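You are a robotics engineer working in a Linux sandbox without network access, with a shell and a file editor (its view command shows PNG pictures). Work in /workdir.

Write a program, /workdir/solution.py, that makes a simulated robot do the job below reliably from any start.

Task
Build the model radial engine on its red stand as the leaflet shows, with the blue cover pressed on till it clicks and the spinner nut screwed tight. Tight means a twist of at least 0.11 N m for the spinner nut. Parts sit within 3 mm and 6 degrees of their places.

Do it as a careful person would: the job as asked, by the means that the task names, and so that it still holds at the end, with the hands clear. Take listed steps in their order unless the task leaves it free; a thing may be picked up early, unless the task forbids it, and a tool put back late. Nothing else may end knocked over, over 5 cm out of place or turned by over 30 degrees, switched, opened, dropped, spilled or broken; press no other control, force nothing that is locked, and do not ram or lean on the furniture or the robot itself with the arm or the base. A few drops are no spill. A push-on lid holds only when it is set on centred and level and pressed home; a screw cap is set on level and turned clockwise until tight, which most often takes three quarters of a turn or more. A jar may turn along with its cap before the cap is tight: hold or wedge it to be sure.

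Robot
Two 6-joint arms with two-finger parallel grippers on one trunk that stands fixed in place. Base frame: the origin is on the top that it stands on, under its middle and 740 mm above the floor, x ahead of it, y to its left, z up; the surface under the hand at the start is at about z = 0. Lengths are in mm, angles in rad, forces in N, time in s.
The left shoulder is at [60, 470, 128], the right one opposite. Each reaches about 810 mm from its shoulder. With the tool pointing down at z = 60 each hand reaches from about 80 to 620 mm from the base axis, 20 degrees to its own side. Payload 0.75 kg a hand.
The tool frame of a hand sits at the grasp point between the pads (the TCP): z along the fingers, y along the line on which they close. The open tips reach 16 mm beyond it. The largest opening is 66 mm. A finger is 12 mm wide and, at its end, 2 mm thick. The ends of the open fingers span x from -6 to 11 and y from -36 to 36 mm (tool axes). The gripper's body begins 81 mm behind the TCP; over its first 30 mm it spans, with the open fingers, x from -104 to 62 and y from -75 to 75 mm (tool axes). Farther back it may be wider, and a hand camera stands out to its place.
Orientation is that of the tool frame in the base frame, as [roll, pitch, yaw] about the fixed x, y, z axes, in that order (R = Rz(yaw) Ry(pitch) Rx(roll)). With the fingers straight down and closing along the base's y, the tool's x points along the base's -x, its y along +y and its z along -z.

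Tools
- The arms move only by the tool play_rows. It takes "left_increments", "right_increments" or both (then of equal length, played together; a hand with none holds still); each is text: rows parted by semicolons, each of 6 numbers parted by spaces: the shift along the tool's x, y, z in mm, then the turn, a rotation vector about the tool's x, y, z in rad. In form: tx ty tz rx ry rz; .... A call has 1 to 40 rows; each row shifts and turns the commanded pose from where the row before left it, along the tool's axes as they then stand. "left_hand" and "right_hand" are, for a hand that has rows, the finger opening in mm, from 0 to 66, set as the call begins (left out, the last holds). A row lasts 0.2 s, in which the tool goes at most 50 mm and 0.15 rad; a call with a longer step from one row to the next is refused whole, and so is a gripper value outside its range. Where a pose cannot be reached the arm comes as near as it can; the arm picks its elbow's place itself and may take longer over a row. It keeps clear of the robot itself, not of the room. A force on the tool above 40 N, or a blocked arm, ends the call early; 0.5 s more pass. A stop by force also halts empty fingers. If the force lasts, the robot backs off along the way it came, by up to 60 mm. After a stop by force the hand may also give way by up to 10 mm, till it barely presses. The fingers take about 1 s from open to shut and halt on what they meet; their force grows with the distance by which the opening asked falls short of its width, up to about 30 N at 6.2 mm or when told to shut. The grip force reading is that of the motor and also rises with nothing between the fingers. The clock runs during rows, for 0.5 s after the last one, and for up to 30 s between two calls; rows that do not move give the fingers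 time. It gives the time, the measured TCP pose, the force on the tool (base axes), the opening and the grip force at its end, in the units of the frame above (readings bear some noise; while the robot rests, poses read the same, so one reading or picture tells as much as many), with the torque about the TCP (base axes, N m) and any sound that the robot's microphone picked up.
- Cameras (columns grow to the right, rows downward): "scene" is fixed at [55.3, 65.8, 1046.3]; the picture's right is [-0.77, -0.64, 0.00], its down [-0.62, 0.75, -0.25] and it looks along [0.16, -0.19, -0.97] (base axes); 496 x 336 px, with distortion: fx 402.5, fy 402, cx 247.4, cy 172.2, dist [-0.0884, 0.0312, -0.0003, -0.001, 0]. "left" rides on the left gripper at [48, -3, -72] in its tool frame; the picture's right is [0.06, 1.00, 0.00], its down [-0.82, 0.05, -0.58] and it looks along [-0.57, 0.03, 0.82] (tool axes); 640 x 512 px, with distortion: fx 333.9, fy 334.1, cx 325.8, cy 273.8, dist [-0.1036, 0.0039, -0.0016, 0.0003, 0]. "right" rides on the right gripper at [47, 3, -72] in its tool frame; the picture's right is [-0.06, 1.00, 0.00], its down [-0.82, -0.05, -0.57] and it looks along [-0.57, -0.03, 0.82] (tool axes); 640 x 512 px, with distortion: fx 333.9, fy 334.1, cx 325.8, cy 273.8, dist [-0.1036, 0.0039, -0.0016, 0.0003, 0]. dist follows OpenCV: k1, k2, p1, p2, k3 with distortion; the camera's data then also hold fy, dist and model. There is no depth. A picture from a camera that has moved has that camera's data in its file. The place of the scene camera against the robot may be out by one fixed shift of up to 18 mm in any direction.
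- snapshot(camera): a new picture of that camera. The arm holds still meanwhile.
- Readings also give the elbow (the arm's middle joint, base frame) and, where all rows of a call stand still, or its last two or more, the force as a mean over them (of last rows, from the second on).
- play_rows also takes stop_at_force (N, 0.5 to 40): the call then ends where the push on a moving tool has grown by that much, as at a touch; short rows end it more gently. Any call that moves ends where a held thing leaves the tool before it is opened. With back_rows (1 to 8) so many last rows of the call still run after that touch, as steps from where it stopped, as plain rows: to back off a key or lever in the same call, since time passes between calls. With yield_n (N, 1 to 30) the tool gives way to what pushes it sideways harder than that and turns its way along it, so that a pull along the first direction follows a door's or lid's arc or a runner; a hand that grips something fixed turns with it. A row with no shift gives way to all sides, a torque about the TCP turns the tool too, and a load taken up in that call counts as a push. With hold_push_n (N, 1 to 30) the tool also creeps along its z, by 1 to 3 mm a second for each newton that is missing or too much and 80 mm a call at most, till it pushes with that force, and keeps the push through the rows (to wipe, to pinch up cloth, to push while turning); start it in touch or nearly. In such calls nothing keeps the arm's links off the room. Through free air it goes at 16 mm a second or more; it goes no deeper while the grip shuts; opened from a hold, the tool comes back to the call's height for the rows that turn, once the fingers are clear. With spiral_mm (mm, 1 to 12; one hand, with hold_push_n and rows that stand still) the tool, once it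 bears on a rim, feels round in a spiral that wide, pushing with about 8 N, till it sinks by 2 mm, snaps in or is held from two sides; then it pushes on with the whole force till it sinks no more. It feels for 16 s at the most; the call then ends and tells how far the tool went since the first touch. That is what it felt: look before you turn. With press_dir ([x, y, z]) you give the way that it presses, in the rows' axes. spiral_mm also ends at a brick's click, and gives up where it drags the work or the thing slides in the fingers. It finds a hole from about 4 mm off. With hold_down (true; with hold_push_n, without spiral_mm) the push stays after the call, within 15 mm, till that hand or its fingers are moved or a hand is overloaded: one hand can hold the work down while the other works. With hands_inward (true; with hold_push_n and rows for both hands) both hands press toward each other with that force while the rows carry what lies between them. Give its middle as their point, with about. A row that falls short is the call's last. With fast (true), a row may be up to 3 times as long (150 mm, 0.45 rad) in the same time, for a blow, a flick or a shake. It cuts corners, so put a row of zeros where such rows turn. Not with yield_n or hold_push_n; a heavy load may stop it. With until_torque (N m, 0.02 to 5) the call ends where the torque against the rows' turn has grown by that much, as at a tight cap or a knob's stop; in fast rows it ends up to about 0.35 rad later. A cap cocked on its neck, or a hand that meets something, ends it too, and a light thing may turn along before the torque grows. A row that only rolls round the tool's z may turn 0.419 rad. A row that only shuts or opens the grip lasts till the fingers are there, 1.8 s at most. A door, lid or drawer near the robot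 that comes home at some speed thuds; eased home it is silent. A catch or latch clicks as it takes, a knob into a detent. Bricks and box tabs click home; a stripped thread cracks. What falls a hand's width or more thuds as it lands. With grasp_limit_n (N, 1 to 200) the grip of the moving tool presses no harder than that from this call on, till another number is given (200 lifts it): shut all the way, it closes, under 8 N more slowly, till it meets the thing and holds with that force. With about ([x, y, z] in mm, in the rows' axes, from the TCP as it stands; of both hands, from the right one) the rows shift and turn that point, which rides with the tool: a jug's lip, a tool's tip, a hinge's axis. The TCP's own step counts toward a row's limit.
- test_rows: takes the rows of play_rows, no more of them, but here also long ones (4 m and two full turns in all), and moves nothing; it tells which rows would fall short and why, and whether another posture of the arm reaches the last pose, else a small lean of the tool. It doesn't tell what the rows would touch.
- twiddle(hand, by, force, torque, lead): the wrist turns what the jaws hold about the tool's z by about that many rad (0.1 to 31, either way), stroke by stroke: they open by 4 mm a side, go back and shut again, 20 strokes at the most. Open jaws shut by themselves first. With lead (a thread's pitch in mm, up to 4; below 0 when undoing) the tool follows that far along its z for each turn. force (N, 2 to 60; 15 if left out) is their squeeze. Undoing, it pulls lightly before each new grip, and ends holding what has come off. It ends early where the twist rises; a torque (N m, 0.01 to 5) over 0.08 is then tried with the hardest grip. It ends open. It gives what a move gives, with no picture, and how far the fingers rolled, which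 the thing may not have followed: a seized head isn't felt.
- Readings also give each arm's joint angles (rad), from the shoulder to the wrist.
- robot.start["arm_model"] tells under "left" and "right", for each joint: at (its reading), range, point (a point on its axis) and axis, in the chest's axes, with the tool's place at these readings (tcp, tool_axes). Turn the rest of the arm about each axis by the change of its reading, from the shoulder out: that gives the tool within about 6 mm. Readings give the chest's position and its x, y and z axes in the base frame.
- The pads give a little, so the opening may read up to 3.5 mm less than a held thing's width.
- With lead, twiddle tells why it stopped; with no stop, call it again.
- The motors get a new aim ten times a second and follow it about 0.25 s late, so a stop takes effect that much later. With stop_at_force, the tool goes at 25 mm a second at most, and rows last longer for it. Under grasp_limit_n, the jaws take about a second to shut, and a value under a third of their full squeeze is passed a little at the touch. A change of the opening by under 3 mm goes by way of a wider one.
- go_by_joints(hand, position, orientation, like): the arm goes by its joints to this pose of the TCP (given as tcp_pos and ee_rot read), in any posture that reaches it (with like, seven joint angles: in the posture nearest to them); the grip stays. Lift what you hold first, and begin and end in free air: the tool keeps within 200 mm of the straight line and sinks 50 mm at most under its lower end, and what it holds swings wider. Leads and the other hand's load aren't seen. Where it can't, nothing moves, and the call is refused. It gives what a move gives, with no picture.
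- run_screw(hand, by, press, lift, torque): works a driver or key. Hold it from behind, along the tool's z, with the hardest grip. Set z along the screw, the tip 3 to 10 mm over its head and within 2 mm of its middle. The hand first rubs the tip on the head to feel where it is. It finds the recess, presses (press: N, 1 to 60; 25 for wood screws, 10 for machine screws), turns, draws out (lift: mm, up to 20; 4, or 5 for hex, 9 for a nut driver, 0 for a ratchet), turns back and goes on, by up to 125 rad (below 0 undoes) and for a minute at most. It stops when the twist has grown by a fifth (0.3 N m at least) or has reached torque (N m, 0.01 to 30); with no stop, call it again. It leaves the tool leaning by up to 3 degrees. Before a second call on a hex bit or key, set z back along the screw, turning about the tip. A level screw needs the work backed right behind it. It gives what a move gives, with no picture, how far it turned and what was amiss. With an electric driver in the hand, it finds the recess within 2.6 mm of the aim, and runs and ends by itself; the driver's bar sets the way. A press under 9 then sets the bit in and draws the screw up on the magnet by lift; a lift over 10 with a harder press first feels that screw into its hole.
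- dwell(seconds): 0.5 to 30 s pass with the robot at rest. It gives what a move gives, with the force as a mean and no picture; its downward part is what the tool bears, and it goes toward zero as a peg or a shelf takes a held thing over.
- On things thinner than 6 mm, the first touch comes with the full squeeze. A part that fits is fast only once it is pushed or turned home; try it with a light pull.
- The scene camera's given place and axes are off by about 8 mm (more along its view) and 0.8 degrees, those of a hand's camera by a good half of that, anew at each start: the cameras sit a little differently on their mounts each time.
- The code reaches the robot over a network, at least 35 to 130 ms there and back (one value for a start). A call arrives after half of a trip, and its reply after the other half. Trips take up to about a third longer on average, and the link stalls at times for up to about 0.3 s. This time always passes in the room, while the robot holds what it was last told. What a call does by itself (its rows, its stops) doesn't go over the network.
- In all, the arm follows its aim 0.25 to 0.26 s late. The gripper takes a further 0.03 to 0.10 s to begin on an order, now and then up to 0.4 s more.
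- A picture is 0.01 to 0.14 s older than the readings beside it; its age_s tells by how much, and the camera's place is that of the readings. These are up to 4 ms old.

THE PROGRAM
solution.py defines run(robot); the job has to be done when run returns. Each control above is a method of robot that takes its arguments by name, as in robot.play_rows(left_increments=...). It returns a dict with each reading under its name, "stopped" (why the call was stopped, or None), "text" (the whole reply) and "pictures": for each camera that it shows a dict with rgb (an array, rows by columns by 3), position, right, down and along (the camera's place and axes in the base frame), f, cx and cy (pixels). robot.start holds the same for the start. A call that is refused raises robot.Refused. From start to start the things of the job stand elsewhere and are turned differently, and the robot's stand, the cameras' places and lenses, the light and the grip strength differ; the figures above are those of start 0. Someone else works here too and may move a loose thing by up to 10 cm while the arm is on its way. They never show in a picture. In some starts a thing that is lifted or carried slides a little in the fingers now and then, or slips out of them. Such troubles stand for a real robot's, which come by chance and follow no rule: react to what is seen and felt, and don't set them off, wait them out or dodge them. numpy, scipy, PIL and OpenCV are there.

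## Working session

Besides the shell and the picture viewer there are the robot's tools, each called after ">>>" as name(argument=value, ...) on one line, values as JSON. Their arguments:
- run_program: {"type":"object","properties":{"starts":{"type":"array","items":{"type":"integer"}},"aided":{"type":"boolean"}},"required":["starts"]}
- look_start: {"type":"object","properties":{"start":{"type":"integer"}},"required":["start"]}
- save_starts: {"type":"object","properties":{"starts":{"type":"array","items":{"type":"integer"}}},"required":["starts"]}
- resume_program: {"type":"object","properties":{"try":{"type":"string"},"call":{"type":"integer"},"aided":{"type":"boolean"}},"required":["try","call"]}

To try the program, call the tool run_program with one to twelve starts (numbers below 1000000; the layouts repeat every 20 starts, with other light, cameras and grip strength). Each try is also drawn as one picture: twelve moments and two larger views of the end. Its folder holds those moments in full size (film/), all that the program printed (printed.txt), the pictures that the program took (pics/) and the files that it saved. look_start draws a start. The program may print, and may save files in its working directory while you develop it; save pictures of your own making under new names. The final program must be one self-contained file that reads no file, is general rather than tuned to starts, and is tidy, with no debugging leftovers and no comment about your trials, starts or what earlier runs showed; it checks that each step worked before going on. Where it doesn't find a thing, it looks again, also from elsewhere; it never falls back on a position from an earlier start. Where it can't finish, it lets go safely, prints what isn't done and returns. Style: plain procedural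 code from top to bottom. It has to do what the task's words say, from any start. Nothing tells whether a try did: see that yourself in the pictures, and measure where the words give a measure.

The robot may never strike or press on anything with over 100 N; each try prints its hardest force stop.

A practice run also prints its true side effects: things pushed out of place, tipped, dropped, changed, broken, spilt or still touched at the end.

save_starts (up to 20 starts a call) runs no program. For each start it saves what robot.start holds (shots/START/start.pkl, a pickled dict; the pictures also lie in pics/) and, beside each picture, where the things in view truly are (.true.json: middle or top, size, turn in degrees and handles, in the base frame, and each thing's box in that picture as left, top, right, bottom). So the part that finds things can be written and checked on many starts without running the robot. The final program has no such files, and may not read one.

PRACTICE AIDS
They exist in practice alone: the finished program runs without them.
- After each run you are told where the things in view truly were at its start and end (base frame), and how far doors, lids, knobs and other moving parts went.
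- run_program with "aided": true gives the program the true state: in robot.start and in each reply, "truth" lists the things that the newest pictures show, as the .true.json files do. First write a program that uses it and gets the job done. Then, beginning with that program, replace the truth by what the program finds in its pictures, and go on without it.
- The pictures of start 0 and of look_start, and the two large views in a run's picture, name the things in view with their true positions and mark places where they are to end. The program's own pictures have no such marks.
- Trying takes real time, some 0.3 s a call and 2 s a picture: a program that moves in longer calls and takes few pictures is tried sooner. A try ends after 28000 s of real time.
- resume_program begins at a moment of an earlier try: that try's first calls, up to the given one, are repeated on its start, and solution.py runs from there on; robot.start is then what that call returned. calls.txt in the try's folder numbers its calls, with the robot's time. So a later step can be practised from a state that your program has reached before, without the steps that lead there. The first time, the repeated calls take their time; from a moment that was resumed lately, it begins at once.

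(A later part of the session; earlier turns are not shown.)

```bash
cd /workdir; cat src/10_math.py src/15_shapes.py
```

```text
from types import SimpleNamespace as Bag

import cv2
import numpy as np
from scipy.ndimage import map_coordinates
from scipy.optimize import least_squares
from scipy.spatial import ConvexHull
from scipy.spatial.transform import Rotation

DEG = np.pi / 180
UP = np.array([0., 0., 1.])
S = Bag()
RANDOM = np.random.default_rng(0)


class Trouble(Exception):
    """A step did not work out."""


# ---------------------------------------------------------------- poses (4 x 4, mm)

def pose(R=np.eye(3), p=(0, 0, 0)):
    T = np.zeros(np.broadcast_shapes(np.shape(R)[:-2], np.shape(p)[:-1]) + (4, 4))
    T[..., :3, :3], T[..., :3, 3], T[..., 3, 3] = R, p, 1
    return T


def shift(x=0., y=0., z=0.):
    return pose(p=(x, y, z))


def turn(x=0., y=0., z=0.):
    return pose(cv2.Rodrigues(np.array([x, y, z], float))[0])


def inv(T):
    R = np.swapaxes(T[..., :3, :3], -1, -2)
    return pose(R, -(R @ T[..., :3, 3:])[..., 0])


def rotvec(R):
    return Rotation.from_matrix(R[..., :3, :3]).as_rotvec()


def apply(T, X):
    """Points moved by one pose, or a row of points for each of many poses."""
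    return np.asarray(X, float) @ np.swapaxes(T[..., :3, :3], -1, -2) + (T[:3, 3] if T.ndim == 2 else T[..., None, :3, 3])


def nudged(T, d):
    """T shifted by d[:3] and turned about its own origin by d[3:], both in outer axes."""
    return pose(Rotation.from_rotvec(d[..., 3:]).as_matrix() @ T[..., :3, :3], T[..., :3, 3] + d[..., :3])


def difference(A, B):
    """The d with nudged(B, d) = A."""
    return np.concatenate([(A - B)[..., :3, 3], rotvec(A @ inv(B))], -1)


def norm(v):
    return np.linalg.norm(v, axis=-1)


def unit(v):
    return v / np.maximum(norm(v), 1e-9)[..., None]


def wrap(a, period=2 * np.pi):
    return (a + period / 2) % period - period / 2


def heading(T):
    return np.arctan2(T[..., 1, 0], T[..., 0, 0])


def tilt(T):
    return np.arccos(np.clip(T[..., 2, 2], -1, 1))


def circle(radius, z, n=24):
    a = np.arange(n) * 2 * np.pi / n
    return np.c_[radius * np.cos(a), radius * np.sin(a), np.full(n, float(z))]


def upright(yaw=0., lean=0.):
    """Tool pointing down with its camera looking towards yaw; lean > 0 makes the view steeper."""
    return turn(z=yaw) @ turn(y=np.pi + lean)


# ---------------------------------------------------------------- arm kinematics

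SHOULDER = np.array([60., 470., 128.])
UPPER, CRANK, FOREARM, TOOL = 300., 59.5, 300., 199.75
LOWEST = np.array([-2.95, -1.7, .42, -2.9, .25, -2.95])
HIGHEST = np.array([2.95, 1.15, 2.9, 2.9, 2.13, 2.95])


def hinge(angle, i, j):
    R = np.zeros(np.shape(angle) + (3, 3)) + np.eye(3)
    R[..., i, i] = R[..., j, j] = np.cos(angle)
    R[..., j, i], R[..., i, j] = np.sin(angle), -np.sin(angle)
    return R


def forward(arm, q):
    """Tool pose in the base frame for one set of joint angles or for many."""
    q = np.moveaxis(np.asarray(q, float), -1, 0)
    R = hinge(q[0], 0, 1) @ hinge(q[1], 2, 0)
    p = arm.shoulder + R @ [CRANK, 0, UPPER]
    R = R @ hinge(q[2], 2, 0)
    p = p + R[..., 2] * FOREARM
    R = R @ hinge(q[3], 0, 1) @ hinge(q[4], 2, 0) @ hinge(q[5], 0, 1)
    return pose(R, p + R[..., 2] * TOOL)


def inverse(arm, T):
    """Joint angles for tool poses in the base frame; a stretched arm where they are too far."""
    x, y, z = np.moveaxis(T[..., :3, 3] - T[..., :3, 2] * TOOL - arm.shoulder, -1, 0)
    upper, crank = np.hypot(UPPER, CRANK), np.arctan2(CRANK, UPPER)
    bend = np.arccos(np.clip((x * x + y * y + z * z - upper ** 2 - FOREARM ** 2) / (2 * upper * FOREARM), -1, 1))
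    waist, elbow = np.arctan2(y, x), bend + crank
    lift = np.arctan2(np.hypot(x, y), z) - crank - np.arctan2(FOREARM * np.sin(bend), upper + FOREARM * np.cos(bend))
    M = np.swapaxes(hinge(waist, 0, 1) @ hinge(lift + elbow, 2, 0), -1, -2) @ T[..., :3, :3]
    return np.stack([waist, lift, elbow, np.arctan2(M[..., 1, 2], M[..., 0, 2]),
                     np.arccos(np.clip(M[..., 2, 2], -1, 1)), np.arctan2(M[..., 2, 1], -M[..., 2, 0])], -1)


def stretch(q):
    """Horizontal distance from shoulder to wrist, in metres."""
    q = np.asarray(q)
    return (UPPER * np.sin(q[..., 1]) + CRANK * np.cos(q[..., 1])
            + FOREARM * np.sin(q[..., 1] + q[..., 2])) / 1000


def joint_errors(arm, q):
    """What the true joint angles have beyond their readings."""
    return arm.zero + arm.drift + np.multiply.outer(stretch(q) - .45, [0, arm.flex, 0, 0, 0, 0])


def tool_at(arm, q=None):
    """True tool pose in the work frame, whose origin lies under the middle of the stand."""
    q = arm.q if q is None else np.asarray(q)
    return arm.base @ forward(arm, q + joint_errors(arm, q))


def joints_for(arm, T):
    q = inverse(arm, inv(arm.base) @ T)
    return q - joint_errors(arm, q - arm.zero)


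def in_range(q):
    return np.all((q >= LOWEST) & (q <= HIGHEST), -1)


# ---------------------------------------------------------------- shapes

SECTOR = 2 * np.pi / 7
FAR = 14.


def solid(corners, triangles, distance, paint, T=np.eye(4)):
    """A piece of a shape: its mesh, wound outwards, its signed distance and its colour."""
    return Bag(corners=apply(T, corners), triangles=np.array(triangles), paint=paint,
               distance=lambda X: distance(apply(inv(T), X)))


def hull(corners, paint, T=np.eye(4)):
    corners = np.array(corners, float)
    convex = ConvexHull(corners)
    planes, triangles = convex.equations, convex.simplices
    a, b, c = corners[triangles.T]
    inwards = np.sum(np.cross(b - a, c - a) * planes[:, :3], 1) < 0
    triangles = np.where(inwards[:, None], triangles[:, ::-1], triangles)
    return solid(corners, triangles, lambda X: (X @ planes[:, :3].T + planes[:, 3]).max(-1), paint, T)


def prism(outline, low, high, paint, T=np.eye(4)):
    return hull([(x, y, z) for x, y, *_ in outline for z in (low, high)], paint, T)


def box(xs, ys, zs, paint, T=np.eye(4)):
    return prism([(x, y) for x in xs for y in ys], *zs, paint, T)


def lathe(profile, paint, T=np.eye(4)):
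    """A body turned about z; its profile of (r, z) runs anticlockwise."""
    a = np.array(profile, float)
    b = np.roll(a, -1, 0)
    n = int(np.clip(12 * np.sqrt(a[:, 0].max()), 16, 80))
    i, j = [m.ravel() for m in np.mgrid[:len(a), :n]]
    quads = np.c_[i * n + j, i * n + (j + 1) % n, (i + 1) % len(a) * n + (j + 1) % n, (i + 1) % len(a) * n + j]

    def distance(X):
        p = np.stack([np.hypot(X[..., 0], X[..., 1]) + 1e-6, X[..., 2]], -1)
        nearest, inside = np.inf, False
        for c, d in zip(a, b - a):
            e = p - c
            if c[0] or d[0]:
                nearest = np.minimum(nearest, norm(e - np.clip(e @ d / (d @ d), 0, 1)[..., None] * d))
            inside = inside ^ (((e[..., 1] >= 0) != (e[..., 1] >= d[1])) & ((e[..., 0] * d[1] - e[..., 1] * d[0]) * d[1] < 0))
        return np.where(inside, -nearest, nearest)

    return solid(np.vstack([circle(r, z, n) for r, z in a]), np.vstack([quads[:, :3], quads[:, [0, 2, 3]]]), distance, paint, T)


def tube(inner, outer, low, high, paint, T=np.eye(4)):
    return lathe([(inner, low), (outer, low), (outer, high), (inner, high)], paint, T)


def rod(a, b, radius, paint):
    d = np.array(b, float) - a
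    return tube(0, radius, 0, norm(d), paint, shift(*a) @ turn(z=np.arctan2(d[1], d[0])) @ turn(y=np.arccos(unit(d)[2])))


def spread(weights, count):
    """count indices, spread evenly over the weights, and how far into its own weight each one lies."""
    total = np.cumsum(weights)
    at = (np.arange(count) + .5) * total[-1] / count
    index = np.searchsorted(total, at)
    return index, (total[index] - at) / weights[index]


def skin_and_edges(piece, density):
    """Points on the faces (point, normal) and on the edges (point, direction, both faces' normals)."""
    a, b, c = piece.corners[piece.triangles.T]
    area = norm(np.cross(b - a, c - a)) / 2
    normals, real = unit(np.cross(b - a, c - a)), np.nonzero(area > 1e-6)[0]
    i, u = spread(area, int(area.sum() * density) + 8)
    u, v = np.sqrt(u)[:, None], (np.arange(len(i)) * .618034 % 1)[:, None]
    skin = np.stack([a[i] + u * ((1 - v) * (b - a)[i] + v * (c - a)[i]), normals[i]], 1)
    owner = {(t[k], t[k - 1]): f for f, t in zip(real, piece.triangles[real].tolist()) for k in range(3)}
    m, n, f, g = np.array([(m, n, f, owner[n, m]) for (m, n), f in owner.items()
                           if m < n and (n, m) in owner and normals[f] @ normals[owner[n, m]] < .9999]).T
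    d = piece.corners[n] - piece.corners[m]
    i, u = spread(norm(d), int(norm(d).sum() * np.sqrt(density)) + 8)
    return skin, np.stack([piece.corners[m[i]] + u[:, None] * d[i], unit(d[i]), normals[f[i]], normals[g[i]]], 1)


def shape(pieces, density=.6, headings=1, **facts):
    """Pieces joined: points on the faces and edges that lie bare, and a grid of signed distances."""
    corners = np.vstack([p.corners for p in pieces])
    low = np.floor(corners.min(0) - FAR)
    field = np.full(np.int32(corners.max(0) + FAR + 2 - low), FAR, np.float32)
    for p in pieces:
        cells = tuple(slice(int(a), int(b)) for a, b in zip(p.corners.min(0) - FAR - low, p.corners.max(0) + FAR + 1 - low))
        field[cells] = np.minimum(field[cells], p.distance(np.moveaxis(np.mgrid[cells], 0, -1) + low))

    skins, edges, paints = [], [], []
    for piece in pieces:
        def bare(X):
            return np.min([p.distance(X) for p in pieces if p is not piece] + [np.ones(len(X))], 0) > .02

        skin, edge = skin_and_edges(piece, density)
        X, _, a, b = np.moveaxis(edge, 1, 0)
        X, aside = X + .1 * unit(a + b), .3 * unit(a - b) * (np.sum(a * b, 1) < .9)[:, None]
        skins.append(skin[bare(skin[:, 0] + .3 * skin[:, 1])])
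        edges.append(edge[bare(X + aside) & bare(X - aside)])
        paints += [piece.paint] * len(skins[-1])
    skin, normals = np.moveaxis(np.vstack(skins), 1, 0)
    return Bag(field=field, low=low, skin=skin, normals=normals, paints=np.array(paints), edges=np.vstack(edges),
               corners=corners[ConvexHull(corners).vertices], radius=norm(corners).max(), middle=(corners.min(0) + corners.max(0)) / 2,
               headings=headings, **facts)


def distance_to(kind, X):
    """Signed distance from points in a shape's own frame to that shape, FAR at the most."""
    return map_coordinates(kind.field, np.moveaxis(X - kind.low, -1, 0), order=1, cval=FAR)


def cylinder_pieces():
    pieces = [box((-28.6, -24.4), (-8, 8), (-9, 8.8), 'steel'), box((-24.6, -17.9), (-5.1, 5.1), (-9, 8.8), 'steel'),
              tube(0, 11.5, -18.1, 10.6, 'black', turn(y=np.pi / 2)), box((10.6, 22.4), (-12.2, 12.2), (-12, 11.6), 'steel')]
    for s in (-1, 1):
        pieces += [box((18.9, 28), (4 * s, 10.5 * s), (5.6, 16), 'black'), rod((-17.7, 3 * s, 13.4), (21, 7.5 * s, 15), .8, 'steel')]
    return pieces


def crankcase_pieces():
    pieces = [lathe([(0, 11), (70, 11), (70, 20), (67, 23), (0, 23)], 'red'), tube(0, 33, 43, 48, 'steel'), tube(0, 20, 23, 43, 'black'),
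              prism(circle(24.3 / np.cos(SECTOR / 2), 0, 7), 47, 67, 'steel', turn(z=SECTOR / 2)),
              tube(0, 5, 66, 106, 'steel'), tube(0, 3, 105, 135, 'steel')]
    for k in range(7):
        pieces.append(prism([(24, 9), (31.9, 9), (29.8, 14.4), (26.9, 19.3), (22, 13.1)], 47, 67, 'steel', turn(z=k * SECTOR)))
        pieces += [box((30, 32.5), (6 * s, 9.2 * s), (47, 67), 'steel', turn(z=k * SECTOR)) for s in (-1, 1)]
    for k in (.5, 2.5, 4.5, 5.5):
        pieces += [box((43, 63), (-4, 4), (22, 33), 'black', turn(z=k * SECTOR)), box((43, 50), (-4, 4), (22, 44), 'black', turn(z=k * SECTOR))]
    return pieces


def propeller_pieces():
    stations = [(10, 7, 4.5, 30), (35, 9, 3.5, 28), (70, 13, 2.5, 20), (105, 11, 1.8, 14), (126, 6, 1.2, 11), (134, 1, .6, 10)]
    sections = [apply(shift(x, 0, 6) @ turn(x=pitch * DEG) @ turn(y=np.pi / 2), circle(1, 0, 12) * [thick, wide, 0])
                for x, wide, thick, pitch in stations]
    return [tube(3.3, 12.5, 0, 12, 'wood')] + [hull(np.vstack(pair), 'wood', turn(z=a)) for pair in zip(sections, sections[1:]) for a in (0, np.pi)]


def make_kinds():
    """The kit. Round parts have their origin in the middle of their underside."""
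    level, flipped = [np.eye(4)], [turn(x=np.pi)]
    on_side = [turn(z=a * DEG) @ turn(y=np.pi / 2) for a in range(0, 360, 30)]
    rolls = [[turn(z=a) @ turn(x=roll * DEG) for a in (0, np.pi)] for roll in (0, 90, -90, 180)]
    cover = [(5.3, 0), (31.9, 0), (31.9, 6.8), (15.9, 7), (15.9, 18.6), (14.9, 19.6), (5.3, 19.6)]
    housing = [(5.2, 0), (16.4, 0), (16.1, 5), (15, 10), (12.8, 14.5), (10.1, 18), (5.2, 18)]
    nut = [(0, 0), (12.8, 0), (12.8, 10.2), (11.3, 10.2), (10.8, 13), (9.2, 17.5), (5.5, 21.8), (2, 23.7), (0, 24)]
    kinds = Bag(
        fingertips=shape([hull((FINGER[:2].reshape(-1, 3) + [0, 33, 0]) * [1, side, 1], 'black') for side in (-1, 1)], name='fingertips'),
        crankcase=shape(crankcase_pieces(), .4, name='crankcase'),
        exhaust=shape([lathe(circle(5, 0, 20)[:, :2] + [56.5, 5], 'copper')], .3, name='exhaust ring', lies=level, odd_lies=[]),
        cylinder=shape(cylinder_pieces(), name='finned cylinder', headings=12, lies=sum(rolls[:3], []),
                       odd_lies=rolls[3] + [turn(z=a * DEG) @ turn(y=-np.pi / 2) for a in range(0, 360, 30)]),
        cover=shape([lathe(cover, 'blue')], name='blue cover', lies=level, odd_lies=flipped),
        ignition=shape([tube(16.9, 22.4, 0, 9.5, 'brass')], name='ignition ring', lies=level, odd_lies=[]),
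        housing=shape([lathe(housing, 'steel')], name='gear housing', lies=level, odd_lies=flipped + on_side),
        propeller=shape(propeller_pieces(), .3, name='wooden propeller', headings=45, lies=level, odd_lies=[]),
        spacer=shape([tube(3.9, 11.4, 0, 8, 'black')], name='hub spacer', lies=level, odd_lies=on_side[:6]),
        nut=shape([lathe(nut, 'brass')], name='spinner nut', lies=level, odd_lies=on_side))
    kinds.housing.paints[np.abs(kinds.housing.normals[:, 2]) < .9] = 'shiny'
    return kinds


FINGER = np.array([[(x, y, z) for x in xs for y in ys] for xs, ys, z in (
    ((-1.9, 8.1), (.2, 1.8), 16), ((-9.3, 13.5), (1.8, 11.4), -9), ((-24, 24), (4, 28), -50), ((-30, 30), (5, 40), -81))], float)


def make_hand():
    """Points on a finger, and on the gripper's body and the wrist, in tool axes."""
    tip, root = hull(FINGER[:2].reshape(-1, 3), ''), hull(FINGER[1:].reshape(-1, 3), '')
    finger = [skin_and_edges(piece, density)[which][:, 0]
              for piece, which, density in ((tip, 0, .1), (tip, 1, .3), (root, 0, .012), (root, 1, .02))]
    body = [box((-45, 30), (-75, 75), (-111, -81), ''), box((30, 64), (-22, 22), (-110, -68), ''),
            box((-120, -45), (-32, 32), (-145, -92), ''), box((-45, 45), (-40, 40), (-240, -111), '')]
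    return np.vstack(finger), np.vstack([points[:, 0] for piece in body for points in skin_and_edges(piece, .004)])
```

```bash
cd /workdir; cat src/20_motion.py src/25_world.py
```

```text
# ---------------------------------------------------------------- moving

OPEN = 66.
STIFFNESS = np.array([43, 265, 227, 10, 37, 10]) * 1e3  # N mm a radian


def call(control, **args):
    reply = getattr(S.robot, control)(**args)
    take_readings(reply)
    return reply


def read_pose(reply, name):
    return pose(Rotation.from_euler('xyz', reply[name + '_ee_rot']).as_matrix(), reply[name + '_tcp_pos'])


def take_readings(reply):
    for arm in S.arms:
        if arm.name + '_tcp_pos' in reply:
            arm.q = inverse(arm, read_pose(reply, arm.name))
            arm.width = reply[arm.name + '_grip_width']
            arm.squeeze = reply[arm.name + '_finger_force']
    if any(sound in str(reply.get('heard')) for sound in ('snap', 'click')):
        S.clicks += 1


def friction_band(arm, q):
    """Reading minus command at which each joint starts to move up (row 0) or down (row 1)."""
    load = stretch(q)
    return arm.band + 1e-3 * np.array([[-2.5, -11 + 30 * load, -3, -3, -3.5, -4],
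                                       [2.5, 8 + 62 * load, 17, 3, 3.5, 4]])


def lag_for(arm, q, motion):
    """The lag of joints that move by motion; the middle of the band for those that hardly do."""
    low, high = friction_band(arm, q)
    return (low + high) / 2 - np.clip(motion / 1.2e-3, -1, 1) * (high - low) / 2


def learn_friction(arm, way):
    """After a slow move in free air each joint that went up or down lags by the edge of its band."""
    band, lag = friction_band(arm, arm.q), arm.q - arm.aim
    for row, sign in enumerate((1, -1)):
        surprise = np.clip(lag - band[row], -.008, .008)
        arm.band[row] += .35 * surprise * ((way == sign) | (surprise * sign < 0))
    arm.band += np.outer([-.5, .5], np.maximum(.002 - np.diff(friction_band(arm, arm.q), axis=0)[0], 0))


def as_text(rows):
    return '; '.join(' '.join('%.5f' % v for v in row) for row in rows)


def play(arm, aims, grip=None, rest=0, **options):
    """Command the joint angles in aims, a row each. False if the robot cut that short."""
    if not len(aims):
        aims, rest = [arm.aim], rest - 1
    aims = np.array(list(aims) + [aims[-1]] * rest)
    for first in range(0, len(aims), 40):
        part = aims[first:first + 40]
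        T = forward(arm, np.vstack([arm.aim, part]))
        steps = [inv(a) @ b for a, b in zip(T, T[1:])]
        args = {arm.name + '_increments': as_text(np.r_[s[:3, 3], rotvec(s)] for s in steps)}
        if grip is not None and first == 0:
            args[arm.name + '_hand'] = arm.grip = float(np.clip(grip, 0, OPEN))
        reply = call('play_rows', **args, **options)
        arm.aim = part[-1]
        if reply['stopped'] or any('out of reach' in key for key in reply):
            dbg('CUT', reply['stopped'], [(k, v) for k, v in reply.items() if 'out of reach' in k])  # DBG
            lose_aim(arm)
            return False
    return True


def lose_aim(arm):
    """The robot has changed its command by itself: go on from where the tool stands."""
    arm.aim, arm.aim_known = arm.q.copy(), False


def renew_aim(arm, q=None):
    """In free air: set the command absolutely, to q or to where the arm stands."""
    q = arm.q if q is None else q
    aim = np.clip(q - lag_for(arm, q, 0), LOWEST - .08, HIGHEST + .06)
    T = forward(arm, aim)
    like = np.insert(aim * [-arm.side, 1, 1, -arm.side, 1, -arm.side], 2, 0)
    try:
        reply = call('go_by_joints', hand=arm.name, position=T[:3, 3].tolist(), like=like.tolist(),
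                     orientation=Rotation.from_matrix(T[:3, :3]).as_euler('xyz').tolist())
    except S.robot.Refused:
        return
    if reply['stopped']:
        lose_aim(arm)
    else:
        arm.aim, arm.aim_known = aim, True


def between(arm, a, b, step=36., swing=.125):
    """Joint angles from a to b, close enough together to be a row each."""
    for n in range(1, 200):
        path = np.linspace(a, b, n + 1)
        T = forward(arm, path)
        if (norm(np.diff(T[:, :3, 3], axis=0)).max() <= step
                and norm(rotvec(np.swapaxes(T[:-1], 1, 2) @ T[1:])).max() <= swing):
            return list(path[1:])


def follow(arm, path, grip=None, rest=0, **options):
    """Go through joint angles, leading each joint by its friction."""
    ahead = np.diff(np.vstack([arm.q, path]), axis=0)
    ahead = ahead + np.vstack([ahead[1:], ahead[-1:]])
    aims = []
    for q, motion in zip(path, ahead):
        aims += between(arm, aims[-1] if aims else arm.aim, q - lag_for(arm, q, motion), 49, .148)
    return play(arm, aims, grip, rest, **options)


def glide(arm, T, step=10., grip=None, rest=1, free=True):
    """Move the tool along a straight line, step mm a row."""
    start, before = tool_at(arm), arm.q
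    d = difference(T, start)
    n = int(max(norm(d[:3]) / step, norm(d[3:]) / .08)) + 1
    path = [joints_for(arm, nudged(start, d * (i + 1) / n)) for i in range(n)]
    path = np.clip(path, LOWEST - [.08, .08, .12, .08, .1, .08], HIGHEST + .05)
    done = follow(arm, path, grip, rest)
    if done and free and n > 2:
        last = path[-1] - path[-3]
        learn_friction(arm, np.sign(last) * (np.abs(last) > .005) * ((arm.q - before) * np.sign(last) > .005))
    return done


def jacobian(arm, point=(0, 0, 0)):
    """How a point of the tool shifts and turns with each joint."""
    T = tool_at(arm, arm.q + np.vstack([np.zeros(6), 1e-5 * np.eye(6)])) @ shift(*point)
    return np.array([difference(moved, T[0]) for moved in T[1:]]).T * 1e5


def inch(arm, motion, rest=2, free=True):
    """Move some joints a little, and take the pull off the others so that they stay."""
    before, way = arm.q, np.sign(motion)
    lead, lag = lag_for(arm, before, motion), arm.q - arm.aim
    lead = np.where((lag - lead) * motion < 0, np.clip(lag, lead - .006, lead + .006), lead)
    done = play(arm, between(arm, arm.aim, before + motion - lead), rest=rest)
    if done and free:
        learn_friction(arm, way * ((arm.q - before) * way > .003))
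    return done


def settle(arm, T, across=.4, along=1.2, angle=1.2 * DEG, point=(0, 0, 0), tries=7):
    """Bring a point of the tool to where T puts it, by the wrist if that will do: it sticks least."""
    scale = np.r_[1, 1, .5, 25, 25, 25]
    for attempt in range(tries + 1):
        miss = difference(T @ shift(*point), tool_at(arm) @ shift(*point))
        if norm(miss[:2]) < across and abs(miss[2]) < along and norm(miss[3:]) < angle:
            S.settles.append(attempt)  # DBG
            return True
        if attempt == tries:
            break
        J = jacobian(arm, point)
        if abs(miss[2]) < .8 * along:
            miss[2] = 0
        for joints in ([3, 4, 5], [1, 3, 4, 5], [0, 1, 3, 4, 5], [1, 2, 3, 4, 5], range(6)):
            motion = np.zeros(6)
            motion[joints] = np.linalg.lstsq((J * scale[:, None])[:, joints], miss * scale, rcond=None)[0]
            left = miss - J @ motion
            if norm(left[:2]) < .6 * across and abs(left[2]) < .6 * along and norm(left[3:]) < .8 * angle:
                break
        if not inch(arm, np.clip(motion, -.12, .12)):
            break
    dbg('unsettled', miss[:3], miss[3:] / DEG)  # DBG
    return False


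def set_grip(arm, width, rest=3, **options):
    play(arm, [], width, rest, **options)


def bear_down(arm, force, point=(0, 0, 0), rest=2):
    """Press a point of the tool down with about this many newtons, by the shoulder; the other joints only stand firm."""
    torque = jacobian(arm, point)[2] * -force
    aim = arm.q - lag_for(arm, arm.q, np.array([0, .01, 0, 0, 0, 0]) * (force > 0)) + torque / STIFFNESS * [0, 1, 1, 1, 1, 0]
    return play(arm, np.linspace(arm.aim, aim, 3)[1:], rest=rest)


# ---------------------------------------------------------------- keeping clear

MAT = 11.
BOARD = np.array([[-178., -280.], [102., 280.]])
LEAFLET_FOOT, LEAFLET_SPAN, LEAFLET_LEAN = 118., 225., 26 * DEG
POLE_RADIUS = 48.


def off_board(X):
    """Signed distance from the board's outline."""
    d = np.abs(X[..., :2] - BOARD.mean(0)) - np.diff(BOARD, axis=0)[0] / 2
    return norm(np.maximum(d, 0)) + np.minimum(d.max(-1), 0)


def above_ground(X):
    out, up = off_board(X), X[..., 2] - MAT
    return np.minimum(X[..., 2], np.where((out > 0) & (up > 0), np.hypot(out, up), np.maximum(out, up)))


def off_furniture(X, stand):
    """Distance from the leaflet behind the board, the robot's pole and the arms' bases."""
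    x, y, z = np.moveaxis(X, -1, 0)
    leaflet = np.maximum((LEAFLET_FOOT - x) * np.cos(LEAFLET_LEAN) + z * np.sin(LEAFLET_LEAN), np.abs(y) - LEAFLET_SPAN)
    pole = np.hypot(x + stand[0], y + stand[1]) - POLE_RADIUS + np.clip(z - 50, 0, 12)
    r = np.hypot(x + stand[0] - SHOULDER[0], np.abs(y + stand[1]) - SHOULDER[1])
    return np.minimum.reduce([leaflet, pole, np.maximum(r - 102, z - 20), np.maximum(r - 62, z - 175)])


def off_things(X, but=()):
    """Distance from points to the nearest thing that isn't in a hand."""
    d = np.full(X.shape[:-1], FAR)
    for thing in S.things:
        if thing.pose is not None and not thing.held and not any(thing is other for other in but):
            near = norm(X - thing.pose[:3, 3]) < thing.kind.radius + FAR
            if near.any():
                d[near] = np.minimum(d[near], distance_to(thing.kind, apply(inv(thing.pose), X[near])))
    return d


def fingers(width):
    one = S.finger + [0, width / 2, 0]
    return np.vstack([one, one * [1, -1, 1]])


def clearance(arm, T, width, load=None, but=()):
    """Least distance of the hand, and of what it carries, from everything, for each tool pose in T."""
    points = [fingers(width), S.body]
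    if load:
        points.append(apply(load.in_hand, load.kind.skin[::len(load.kind.skin) // 300 + 1]))
    X = apply(T, np.vstack(points))
    return np.minimum(np.minimum(above_ground(X), off_furniture(X, arm.stand)), off_things(X, but)).min(-1)


def route(arm, goal, width):
    """Joint angles to goal, arched as high as it takes to stay clear; None if no arch does."""
    ends = clearance(arm, tool_at(arm, [arm.q, goal]), width, arm.load)
    rises = sorted(((a, b) for a in (0, .05, .11, .2, .35) for b in (0, .05, .11, .2, .35)), key=sum)
    for first, last in rises:
        stops = [arm.q, arm.q - [0, first, 0, 0, 0, 0], goal - [0, last, 0, 0, 0, 0], goal]
        path = np.array([q for a, b in zip(stops, stops[1:]) for q in between(arm, a, b, 12, .1)])
        T = tool_at(arm, path)
        moved = np.r_[0, np.cumsum(norm(np.diff(apply(T, [(0, 0, 16), (-80, 0, -90)]), axis=0)).max(1))]
        margin = np.minimum(12, np.minimum(ends[0] - 1.5 + .2 * moved, ends[1] - 1.5 + .2 * (moved[-1] - moved)))
        if all(np.all(clearance(arm, T[k::4], width, arm.load) >= margin[k::4]) for k in range(min(4, len(T)))):
            return stops
    return None


def travel(arm, goal, grip=None):
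    """Go through free air to the joint angles of goal."""
    for attempt in range(3):
        if not arm.aim_known:
            renew_aim(arm)
        width = arm.width if grip is None else max(grip, arm.width)
        stops = route(arm, goal, width)
        if stops is None:
            raise Trouble('no free way for the %s hand' % arm.name)
        pace = (22., .1) if arm.load else (36., .125)
        path = [q for a, b in zip(stops, stops[1:]) if np.any(a != b) for q in between(arm, a, b, *pace)]
        if follow(arm, path or [goal], grip, 2):
            return
    raise Trouble('the %s arm was stopped on its way' % arm.name)
```

```bash
cd /workdir; cat src/30_camera.py src/40_fit.py
```

```text
# ---------------------------------------------------------------- pictures and the mat's grid

GRID = np.array([2., 0.])
STAND_RADIUS, STAND_TOP = 70., 23.


def camera_pose(picture):
    u, _, vt = np.linalg.svd(np.array([picture['right'], picture['down'], picture['along']], float).T)
    return pose(u @ vt, picture['position'])


def project(pic, X, camera=None):
    Y = apply(inv(pic.camera if camera is None else camera), X)
    depth = np.maximum(Y[..., 2], 1e-3)
    x, y = Y[..., 0] / depth, Y[..., 1] / depth
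    k1, k2, p1, p2 = pic.dist[:4]
    r2 = np.minimum(x * x + y * y, 3.)
    g = 1 + k1 * r2 + k2 * r2 * r2
    xy = np.stack([x * g + 2 * p1 * x * y + p2 * (r2 + 2 * x * x), y * g + p1 * (r2 + 2 * y * y) + 2 * p2 * x * y], -1)
    return np.clip(xy * np.diag(pic.K)[:2] + pic.K[:2, 2], -5e3, 5e3)


def rays(pic, uv):
    xy = cv2.undistortPointsIter(np.float64(uv).reshape(-1, 1, 2), pic.K, pic.dist, None, None, (3, 20, 1e-7))
    return np.c_[xy.reshape(-1, 2), np.ones(len(xy))]


def sample(image, uv, outside=0):
    """Values of an image at pixel positions of any shape."""
    flat = np.float32(uv).reshape(-1, 2)
    padded = np.pad(flat, ((0, 256 - len(flat) % 256), (0, 0))).reshape(-1, 256, 2)
    values = cv2.remap(image, padded, None, cv2.INTER_LINEAR, borderValue=(outside,) * 4)
    return values.reshape((-1,) + image.shape[2:])[:len(flat)].reshape(uv.shape[:-1] + image.shape[2:])


def colours(pic):
    """Masks of the mat's green and the stand's red."""
    r, g, b = np.moveaxis(cv2.GaussianBlur(pic.rgb, (0, 0), 1.5) + 4, -1, 0)
    pic.green = np.float32((g > 1.22 * r) & (g > 1.04 * b) & (b > .55 * g) & (g > 16))
    pic.red = np.float32((r > 1.2 * g) & (b > .78 * g) & (r > 1.15 * b) & (r > 20))


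def grid_lines(pic):
    """Rays to points on the mat's lines, and the normals of the planes through camera and line."""
    G = cv2.GaussianBlur(np.log(pic.rgb @ np.float32([.4, .35, .25]) + 8), (0, 0), 1.1)
    gx, gy = cv2.Sobel(G, -1, 1, 0, scale=1 / 8), cv2.Sobel(G, -1, 0, 1, scale=1 / 8)
    xx, xy, yy = [cv2.GaussianBlur(cv2.Sobel(G, -1, a, b, scale=1 / 4), (0, 0), .6) for a, b in ((2, 0), (1, 1), (0, 2))]
    spread = np.hypot((xx - yy) / 2, xy)
    ridge = spread - (xx + yy) / 2
    a = .5 * np.arctan2(-2 * xy, yy - xx)
    nx, ny = np.cos(a), np.sin(a)
    t = (gx * nx + gy * ny) / np.maximum(ridge, 1e-6)
    ok = (cv2.erode(pic.green, np.ones((7, 7))) > 0) & (np.abs(t) < .55) & (ridge > 0) & (spread > .33 * ridge)
    if ok.sum() < 300:
        return None
    ok &= ridge > max(np.percentile(ridge[ok], 45), .004)
    v, u = [i[::ok.sum() // 3500 + 1] for i in np.nonzero(ok)]
    if len(u) < 150:
        return None
    c2, s2 = [cv2.GaussianBlur(m * spread * (ridge > 0), (0, 0), 2.2)[v, u] for m in (yy - xx, -2 * xy)]
    a = .5 * np.arctan2(s2, c2)
    uv = np.c_[u + (t * nx)[v, u], v + (t * ny)[v, u]]
    r = rays(pic, uv)
    return r, unit(np.cross(r, rays(pic, uv + np.c_[-np.sin(a), np.cos(a)])))


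def lock_on_grid(r, axis, camera, span):
    """Fit the camera so that each ray meets a line of the 10 mm grid, from a small patch outwards."""
    index, height = np.arange(len(r)), camera[2, 3] - MAT
    D = r @ camera[:3, :3].T
    G = D[:, :2] / -D[:, 2:]
    away = norm(G - G[np.argmin(norm(G - np.median(G, 0)))]) * height
    patch = max(np.percentile(away, 20), 25)
    near = np.exp(-(away / patch) ** 2)
    heights = height + np.arange(-span, span + .1)
    Z = np.array([np.exp(.2j * np.pi * np.outer(heights, G[axis == a, a])) @ near[axis == a] for a in (0, 1)])
    best = np.argmax(np.abs(Z).sum(0))
    first = T = pose(camera[:3, :3], np.r_[GRID - np.angle(Z[:, best]) * 5 / np.pi, heights[best] + MAT])
    for grow, soft in zip((.8, .8, 1, 1.2, 1.5, 2, 2.5, 3.5, 5, 9, 9, 9), (2, 1.5, 1.5, 1.5, 1.5, 1.2, 1.2, 1, .8, .6, .5, .4)):
        D = r @ T[:3, :3].T
        depth = (MAT - T[2, 3]) / np.minimum(D[:, 2], -.05)
        V = D * depth[:, None]
        e = wrap(T[axis, 3] + V[index, axis] - GRID[axis], 10)
        A = np.eye(3)[axis]
        A[:, 2] = -V[index, axis] / V[:, 2]
        J = np.c_[A, np.cross(V, A)]
        blur = norm(A) * depth / 150
        W = np.exp(-(away / patch / grow) ** 2) / (1 + (e / soft / np.maximum(blur, .8)) ** 2) ** 2 / blur ** 2
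        P = np.diag([.01, .01, .01, 1e4, 1e4, 1e4]) / grow ** 2
        H = (J.T * W) @ J + P
        T = nudged(T, -np.linalg.solve(H, (J.T * W) @ e + P @ difference(T, first)))
    T[:2, 3] += 10 * np.round((camera - T)[:2, 3] / 10)
    return Bag(camera=T, share=np.mean(np.abs(e) < np.clip(.5 * blur, .5, 1.2)), weight=H / .6 ** 2)


def camera_from_grid(pic, rough):
    """Camera pose from the mat's lines, but for whole squares; None where they don't tell it."""
    lines = grid_lines(pic)
    if lines is None:
        return None
    r, normals = lines
    T = pic.camera
    for soft in (.15, .1, .06, .05, .04, .04, 0) if rough else (0,):
        N = normals @ T[:3, :3].T
        along = (np.abs(N[:, 1]) < np.abs(N[:, 0])).astype(int)
        e = N[np.arange(len(N)), along]
        if soft:
            J, W = np.cross(N, np.eye(3)[along]), 1 / (1 + (e / soft) ** 2) ** 2
            w = np.linalg.solve((J.T * W) @ J + .3 * np.eye(3), (J.T * W) @ e + .3 * difference(T, pic.camera)[3:])
            T = nudged(T, np.r_[0, 0, 0, -w])
    keep = (np.abs(e) < .17) & (r @ T[2, :3] < -.3)
    if min(np.sum(keep & (along == 0)), np.sum(keep & (along == 1))) < 80:
        return None
    best = None
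    for w in [np.zeros(3)] + (list(np.r_[np.eye(3), -np.eye(3)] * .03) if rough else []):
        fit = lock_on_grid(r[keep], 1 - along[keep], nudged(T, np.r_[0, 0, 0, w]), 35 if rough else 4)
        best = fit if best is None or fit.share > best.share else best
        if best.share > .8:
            break
    return best if best.share > .62 else None


def squares_off(pic, camera, reach):
    """By how many mm, in whole squares, the mat lies off along x and y, and how plainly; below 0 if it fits nowhere."""
    x, y = np.mgrid[-211.25 - reach:140 + reach:2.5, -311.25 - reach:312 + reach:2.5]
    X = np.stack([x, y, np.full(x.shape, MAT)], -1)
    to, uv = camera[:3, 3] - X, project(pic, X, camera)
    votes = (sample(pic.green, uv) - .5) * (sample(pic.free, uv) > .9) * (unit(to)[..., 2] > .5)
    behind_stand = np.minimum(norm(X[..., :2]), norm((X + to * (STAND_TOP - MAT - 2) / to[..., 2:])[..., :2])) < STAND_RADIUS
    cut = slice(int(reach / 2.5), -int(reach / 2.5))
    mat = ((off_board(X) < 0) & ~behind_stand)[cut, cut]
    score = cv2.matchTemplate(np.float32(votes), np.float32(mat), cv2.TM_CCORR)[::4, ::4]
    best = np.array(np.unravel_index(score.argmax(), score.shape))
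    leads = np.array([np.diff(np.sort(score.max(axis))[-2:])[0] for axis in (1, 0)])
    squares = (best * 10. - reach) * (leads > 10)
    stray = np.sum((votes > 0) & (off_board(X - np.r_[squares, 0]) > 4)) / (np.sum(votes > 0) + 1)
    dbg('squares', squares, leads.round(), round(stray, 3))  # DBG
    return squares, leads * (stray < .008) - (stray >= .008)


def past_fingers(arm, width):
    """Mask of the pixels that the fingers leave free."""
    free = np.ones(arm.lens.size, np.float32)
    for points in np.split(fingers(width), 2):
        points = points[apply(inv(arm.mount), points)[:, 2] > 8]
        cv2.fillConvexPoly(free, cv2.convexHull(np.int32(project(arm.lens, points, arm.mount))), 0)
    return cv2.erode(free, np.ones((7, 7)))


def snapshot(arm):
    """A picture of a hand's camera, placed by the arm's model."""
    picture = call('snapshot', camera=arm.name)['pictures'][arm.name]
    arm.q = inverse(arm, camera_pose(picture) @ inv(arm.given_mount))
    pic = Bag(rgb=np.float32(picture['rgb']), K=arm.lens.K, dist=arm.lens.dist, q=arm.q,
              camera=tool_at(arm) @ arm.mount, mount=arm.mount, on_grid=False, width=arm.width, free=past_fingers(arm, arm.width))
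    colours(pic)
    keep(arm, pic)  # DBG
    return pic


def look(arm):
    """A picture whose camera pose, and with it the arm's model nearby, is corrected by the grid."""
    arm.drift = np.zeros(6)
    pic = snapshot(arm)
    fit = camera_from_grid(pic, False)
    if fit:
        d = difference(fit.camera, pic.camera)
        d = np.linalg.solve(fit.weight + np.diag(1 / np.array([1, 1, 1, .004, .004, .004]) ** 2), fit.weight @ d)
        dbg('   grid', d[:3], d[3:] / DEG, round(fit.share, 2))  # DBG
        if norm(d[:3]) < 4.5 and norm(d[3:]) < 1.5 * DEG:
            pic.camera, pic.on_grid = nudged(pic.camera, d), True
            arm.drift = np.clip(joints_for(arm, pic.camera @ inv(arm.mount)) - arm.q, -.06, .06)
    return pic


# ---------------------------------------------------------------- calibration

def set_model(arm, x):
    arm.model = x
    arm.zero, arm.flex, arm.stand = x[:6], x[6], x[7:10]
    arm.mount = nudged(arm.given_mount, x[10:16])
    arm.base = shift(*arm.shoulder - arm.stand) @ turn(*x[16:]) @ shift(*-arm.shoulder)


MODEL_GUESS = np.r_[np.zeros(6), .015, 350, 0, 0, np.zeros(8)]
MODEL_SPREAD = np.r_[.03, .015, .015, .06, .04, .04, .008, 150, 150, 1.5, 4, 4, 5, .005, .005, .005, .004, .007]


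def fit_model(arm):
    """Joint zeros, flex, the stand's place and the camera's seat, from the measured camera poses."""
    q = np.array([s.q for s in arm.sightings])
    seen = np.array([s.camera for s in arm.sightings])
    loose = [np.linalg.inv(s.weight) + np.diag(np.r_[np.where(s.sure, .4, 30), .4, .0015, .0015, .0015] ** 2) for s in arm.sightings]
    whiten = np.linalg.inv(np.linalg.cholesky(np.array(loose)))

    def misfit(x):
        set_model(arm, x)
        return np.r_[(whiten @ difference(seen, tool_at(arm, q) @ arm.mount)[..., None]).ravel(), (x - arm.guess) / arm.doubt]

    fit = least_squares(misfit, arm.model, x_scale=MODEL_SPREAD, loss='soft_l1', f_scale=2., max_nfev=40)
    misfit(fit.x)
    dbg(arm.name, 'misfit', np.sqrt(np.mean(fit.fun[:6 * len(q)].reshape(-1, 6) ** 2, axis=1)).round(1), 'zero', arm.zero / DEG, 'stand', arm.stand, 'mount', arm.model[10:13])  # DBG


def learn_from(arm, pic):
    """Measure a picture's camera pose from the mat, and fit the arm's model to it. False if the mat doesn't tell it."""
    first = len(arm.sightings) < 3
    fit = camera_from_grid(pic, first)
    if fit is None or fit.share < .75:
        return False
    for reach in (200, 20) if first else (20,):
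        squares, leads = squares_off(pic, fit.camera, reach)
        fit.camera = shift(*-squares) @ fit.camera
    if leads.min() < 10 * first:
        return False
    arm.sightings.append(Bag(q=pic.q, camera=fit.camera, weight=fit.weight, sure=leads > 45))
    fit_model(arm)
    return True


# ---------------------------------------------------------------- looking around

SIGHT = np.array([-np.sin(17 * DEG), 0, np.cos(17 * DEG)])
STANCES = np.array([upright(yaw * DEG, lean * DEG) @ turn(x=roll * DEG)
                    for yaw in range(0, 360, 20) for lean in (-20, -5, 10, 25) for roll in (-20, 0, 20)])


def viewpoints(arm, target, distance):
    """Joint angles at which the hand's camera sees target from that far, clear of the fingers."""
    T = STANCES.copy()
    T[:, :3, 3] = target - T[:, :3, :3] @ (arm.mount[:3, 3] + distance * SIGHT)
    q = joints_for(arm, T)
    return q[in_range(q) & (q[:, 2] > .6)]


def novelty(q, earlier):
    return np.min([norm((q - e) * [1, 1, 1, 1, 1, .4]) for e in earlier] + [np.full(len(q), 1.2)], 0)


def go_to_best(arm, options, merit, width=OPEN):
    """Travel to the best of many joint angles that is free. False if none is."""
    for q in options[np.argsort(-merit)][:60]:
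        if clearance(arm, tool_at(arm, q), width, arm.load) > 10 and route(arm, q, width):
            travel(arm, q, None if arm.load else width)
            return True
    return False


def calibrate(arm):
    pictures, tried = [], []
    while len(pictures) < 3:
        options = viewpoints(arm, [0, 15 * arm.side, STAND_TOP], 310)
        merit = novelty(options, tried) - .15 * norm(options - arm.q) - .8 * tilt(tool_at(arm, options))
        if len(tried) == 9 or not go_to_best(arm, options, merit):
            raise Trouble('the %s camera does not find the red stand on its mat' % arm.name)
        tried.append(arm.q)
        pic = snapshot(arm)
        if learn_from(arm, pic):
            pictures.append(pic)
    return pictures


def covered(arm, camera, places):
    """Which places a camera sees well, or each of many cameras."""
    to = camera[..., None, :3, 3] - places
    free = sample(past_fingers(arm, OPEN), project(arm.lens, places, camera)) > .5
    engine = norm(places[:, :2] + to[..., :2] * (45 / to[..., 2:])) < 50
    return free & ~engine & (norm(to) < 420) & (unit(to)[..., 2] > .68)


def survey(arm, places, pictures, learn=False):
    """Add pictures until nearly every place is in two of them."""
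    for _ in range(9):
        seen = sum((covered(arm, pic.camera, places) for pic in pictures), np.zeros(len(places)))
        want = np.maximum(2 - seen, 0) ** 2
        if want.sum() < .1 * len(places):
            break
        options = np.vstack([viewpoints(arm, target, 300) for target in RANDOM.choice(places, 8, p=want / want.sum())])
        gain = covered(arm, tool_at(arm, options) @ arm.mount, places) @ want
        merit = gain * (.3 + novelty(options, [pic.q for pic in pictures])) / (8 + norm(options - arm.q))
        if not gain.any() or not go_to_best(arm, options, merit):
            break
        pictures.append(look(arm, learn))
    return pictures


def work_area(arm):
    """Places on this arm's half of the table."""
    x, y = np.meshgrid(np.arange(70, 580, 25.), np.arange(-20, 430, 25.) * arm.side)
    X = np.c_[x.ravel(), y.ravel(), np.full(x.size, 15.)] - arm.stand
    return X[(off_furniture(X, arm.stand) > 10) & (norm(X[:, :2]) > STAND_RADIUS)]


# ---------------------------------------------------------------- fitting shapes to pictures

def in_the_open(kind, X, eye):
    """Which points this shape does not hide from the eye; all in the shape's frame."""
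    steps = np.r_[1.2:8:.9, 8:min(2 * kind.radius, 110):1.8]
    return distance_to(kind, X[:, None] + unit(eye - X)[:, None] * steps[:, None]).min(1) > -.35


def outline(kind, eye, count):
    """Points on the edges that show from eye, and for each the way across it, square to the line of sight."""
    X, along, a, b = np.moveaxis(kind.edges, 1, 0)
    ray = unit(eye - X)
    fa, fb = np.sum(a * ray, 1), np.sum(b * ray, 1)
    across = np.cross(along, ray)
    crease = (np.sum(a * b, 1) < .8) & (np.minimum(fa, fb) > .12)
    i = np.nonzero(((fa * fb <= 0) | crease) & (norm(across) > .35))[0]
    i = i[np.linspace(0, len(i) - 1, min(len(i), int(1.5 * count))).astype(int)]
    i = i[in_the_open(kind, X[i], eye)]
    return X[i], unit(across[i]) * np.sign(np.sum(across[i] * (a + b)[i], 1))[:, None]


def unobstructed(pic, X, thing):
    """Which points lie in the picture, hidden neither by the fingers nor by other things."""
    eye = pic.camera[:3, 3]
    shown = sample(pic.free, project(pic, X)) > .9
    if thing.held:
        shown |= np.abs(apply(pic.mount @ inv(pic.camera), X)[:, 1]) < pic.width / 2 - .3
    for other in S.things:
        if other is not thing and other.pose is not None:
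            Y, e = apply(inv(other.pose), X), apply(inv(other.pose), eye)
            ray = unit(e - Y)
            t = np.maximum(-np.sum(Y * ray, 1), 0)
            i = np.nonzero(shown & (norm(Y + ray * t[:, None]) < other.kind.radius))[0]
            steps = np.maximum(t[i, None] + np.arange(-other.kind.radius, other.kind.radius, 2), 2)
            shown[i] = distance_to(other.kind, Y[i, None] + ray[i, None] * steps[..., None]).min(1, initial=FAR) > 0
    return shown


def edge_profiles(thing, T, pic, reach, count):
    """For points of the outline: how strong an edge the picture has at each half pixel across it."""
    eye = pic.camera[:3, 3]
    X, across = outline(thing.kind, apply(inv(T), eye), count)
    X, across = apply(T, X), across @ T[:3, :3].T
    shown = unobstructed(pic, X, thing)
    X, across = X[shown], across[shown]
    uv = project(pic, X)
    step = project(pic, X + .1 * across) - uv
    along = unit(project(pic, X + .1 * np.cross(across, unit(eye - X))) - uv)
    normal = along[:, ::-1] * [1, -1]
    size = np.sum(step * normal, 1) * 10
    at = uv[:, None] + normal[:, None] * np.arange(-reach - 1, reach + 1.1, .5)[:, None]
    values = sum(sample(pic.tones, at + along[:, None] * side) for side in (-1.5, 0, 1.5)) / 3
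    inside = np.all((at > 2) & (at < np.array(pic.free.shape[::-1]) - 3), -1)
    change = norm(values[:, 3:-1] - values[:, 1:-3]) * inside[:, 2:-2] / (values.mean((1, 2))[:, None] + 20)
    return X, across / np.abs(size)[:, None], np.where((size < 0)[:, None], change[:, ::-1], change)


def edge_peaks(change):
    """Where each profile has its edges, to a fraction of a pixel, and how much each counts."""
    before, here, after = change[:, :-2], change[:, 1:-1], change[:, 2:]
    bulge = np.maximum(2 * here - before - after, 1e-6)
    places = (np.arange(here.shape[1]) - here.shape[1] // 2 + np.clip((after - before) / bulge / 2, -.5, .5)) / 2
    strength = np.maximum(here - .025, 0)
    return places, (here >= before) & (here > after), strength / (strength + .15) * here / (change.max(1, keepdims=True) + .02)


def fit_shape(thing, T, pictures, prior, stages=(7, 4, 2.5), count=260):
    """The pose near T at which the thing's outline lies on edges. prior(T) gives further residuals."""
    for reach in stages:
        lines = [edge_profiles(thing, T, pic, np.ceil(reach), count) for pic in pictures]
        X, across, change = [np.concatenate(parts) for parts in zip(*lines)]
        if len(X) < 12:
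            return Bag(pose=T, match=0., points=0, spread=np.full(6, np.inf))
        places, peak, strength = edge_peaks(change)
        J = np.c_[across, np.cross(X - T[:3, 3], across)] / np.sum(across ** 2, 1)[:, None]
        r = prior(T)
        P = np.array([prior(nudged(T, d)) - r for d in np.eye(6) * 1e-4]).T * 1e4
        d = np.zeros(6)
        for width in np.geomspace(.5 * reach, max(.18 * reach, .6), 8):
            off = places - (J @ d)[:, None]
            pull = peak * strength * np.exp(-.5 * (off / width) ** 2)
            total = pull.sum(1)
            W = total / (total + .08) / (4 * width ** 2)
            H = (J.T * W) @ J + P.T @ P
            d += np.linalg.solve(H, (J.T * W) @ (np.sum(pull * off, 1) / (total + 1e-9)) - P.T @ (r + P @ d))
        T = nudged(T, d)
    return Bag(pose=T, match=np.mean(total / (total + .15)), points=len(X), spread=np.sqrt(np.diag(np.linalg.inv(H))))


def near(T, mm, degrees):
    """A prior that ties a pose to T."""
    scale = np.r_[np.broadcast_to(mm, 3), np.broadcast_to(degrees, 3) * DEG]
    return lambda U: difference(U, T) / scale
```

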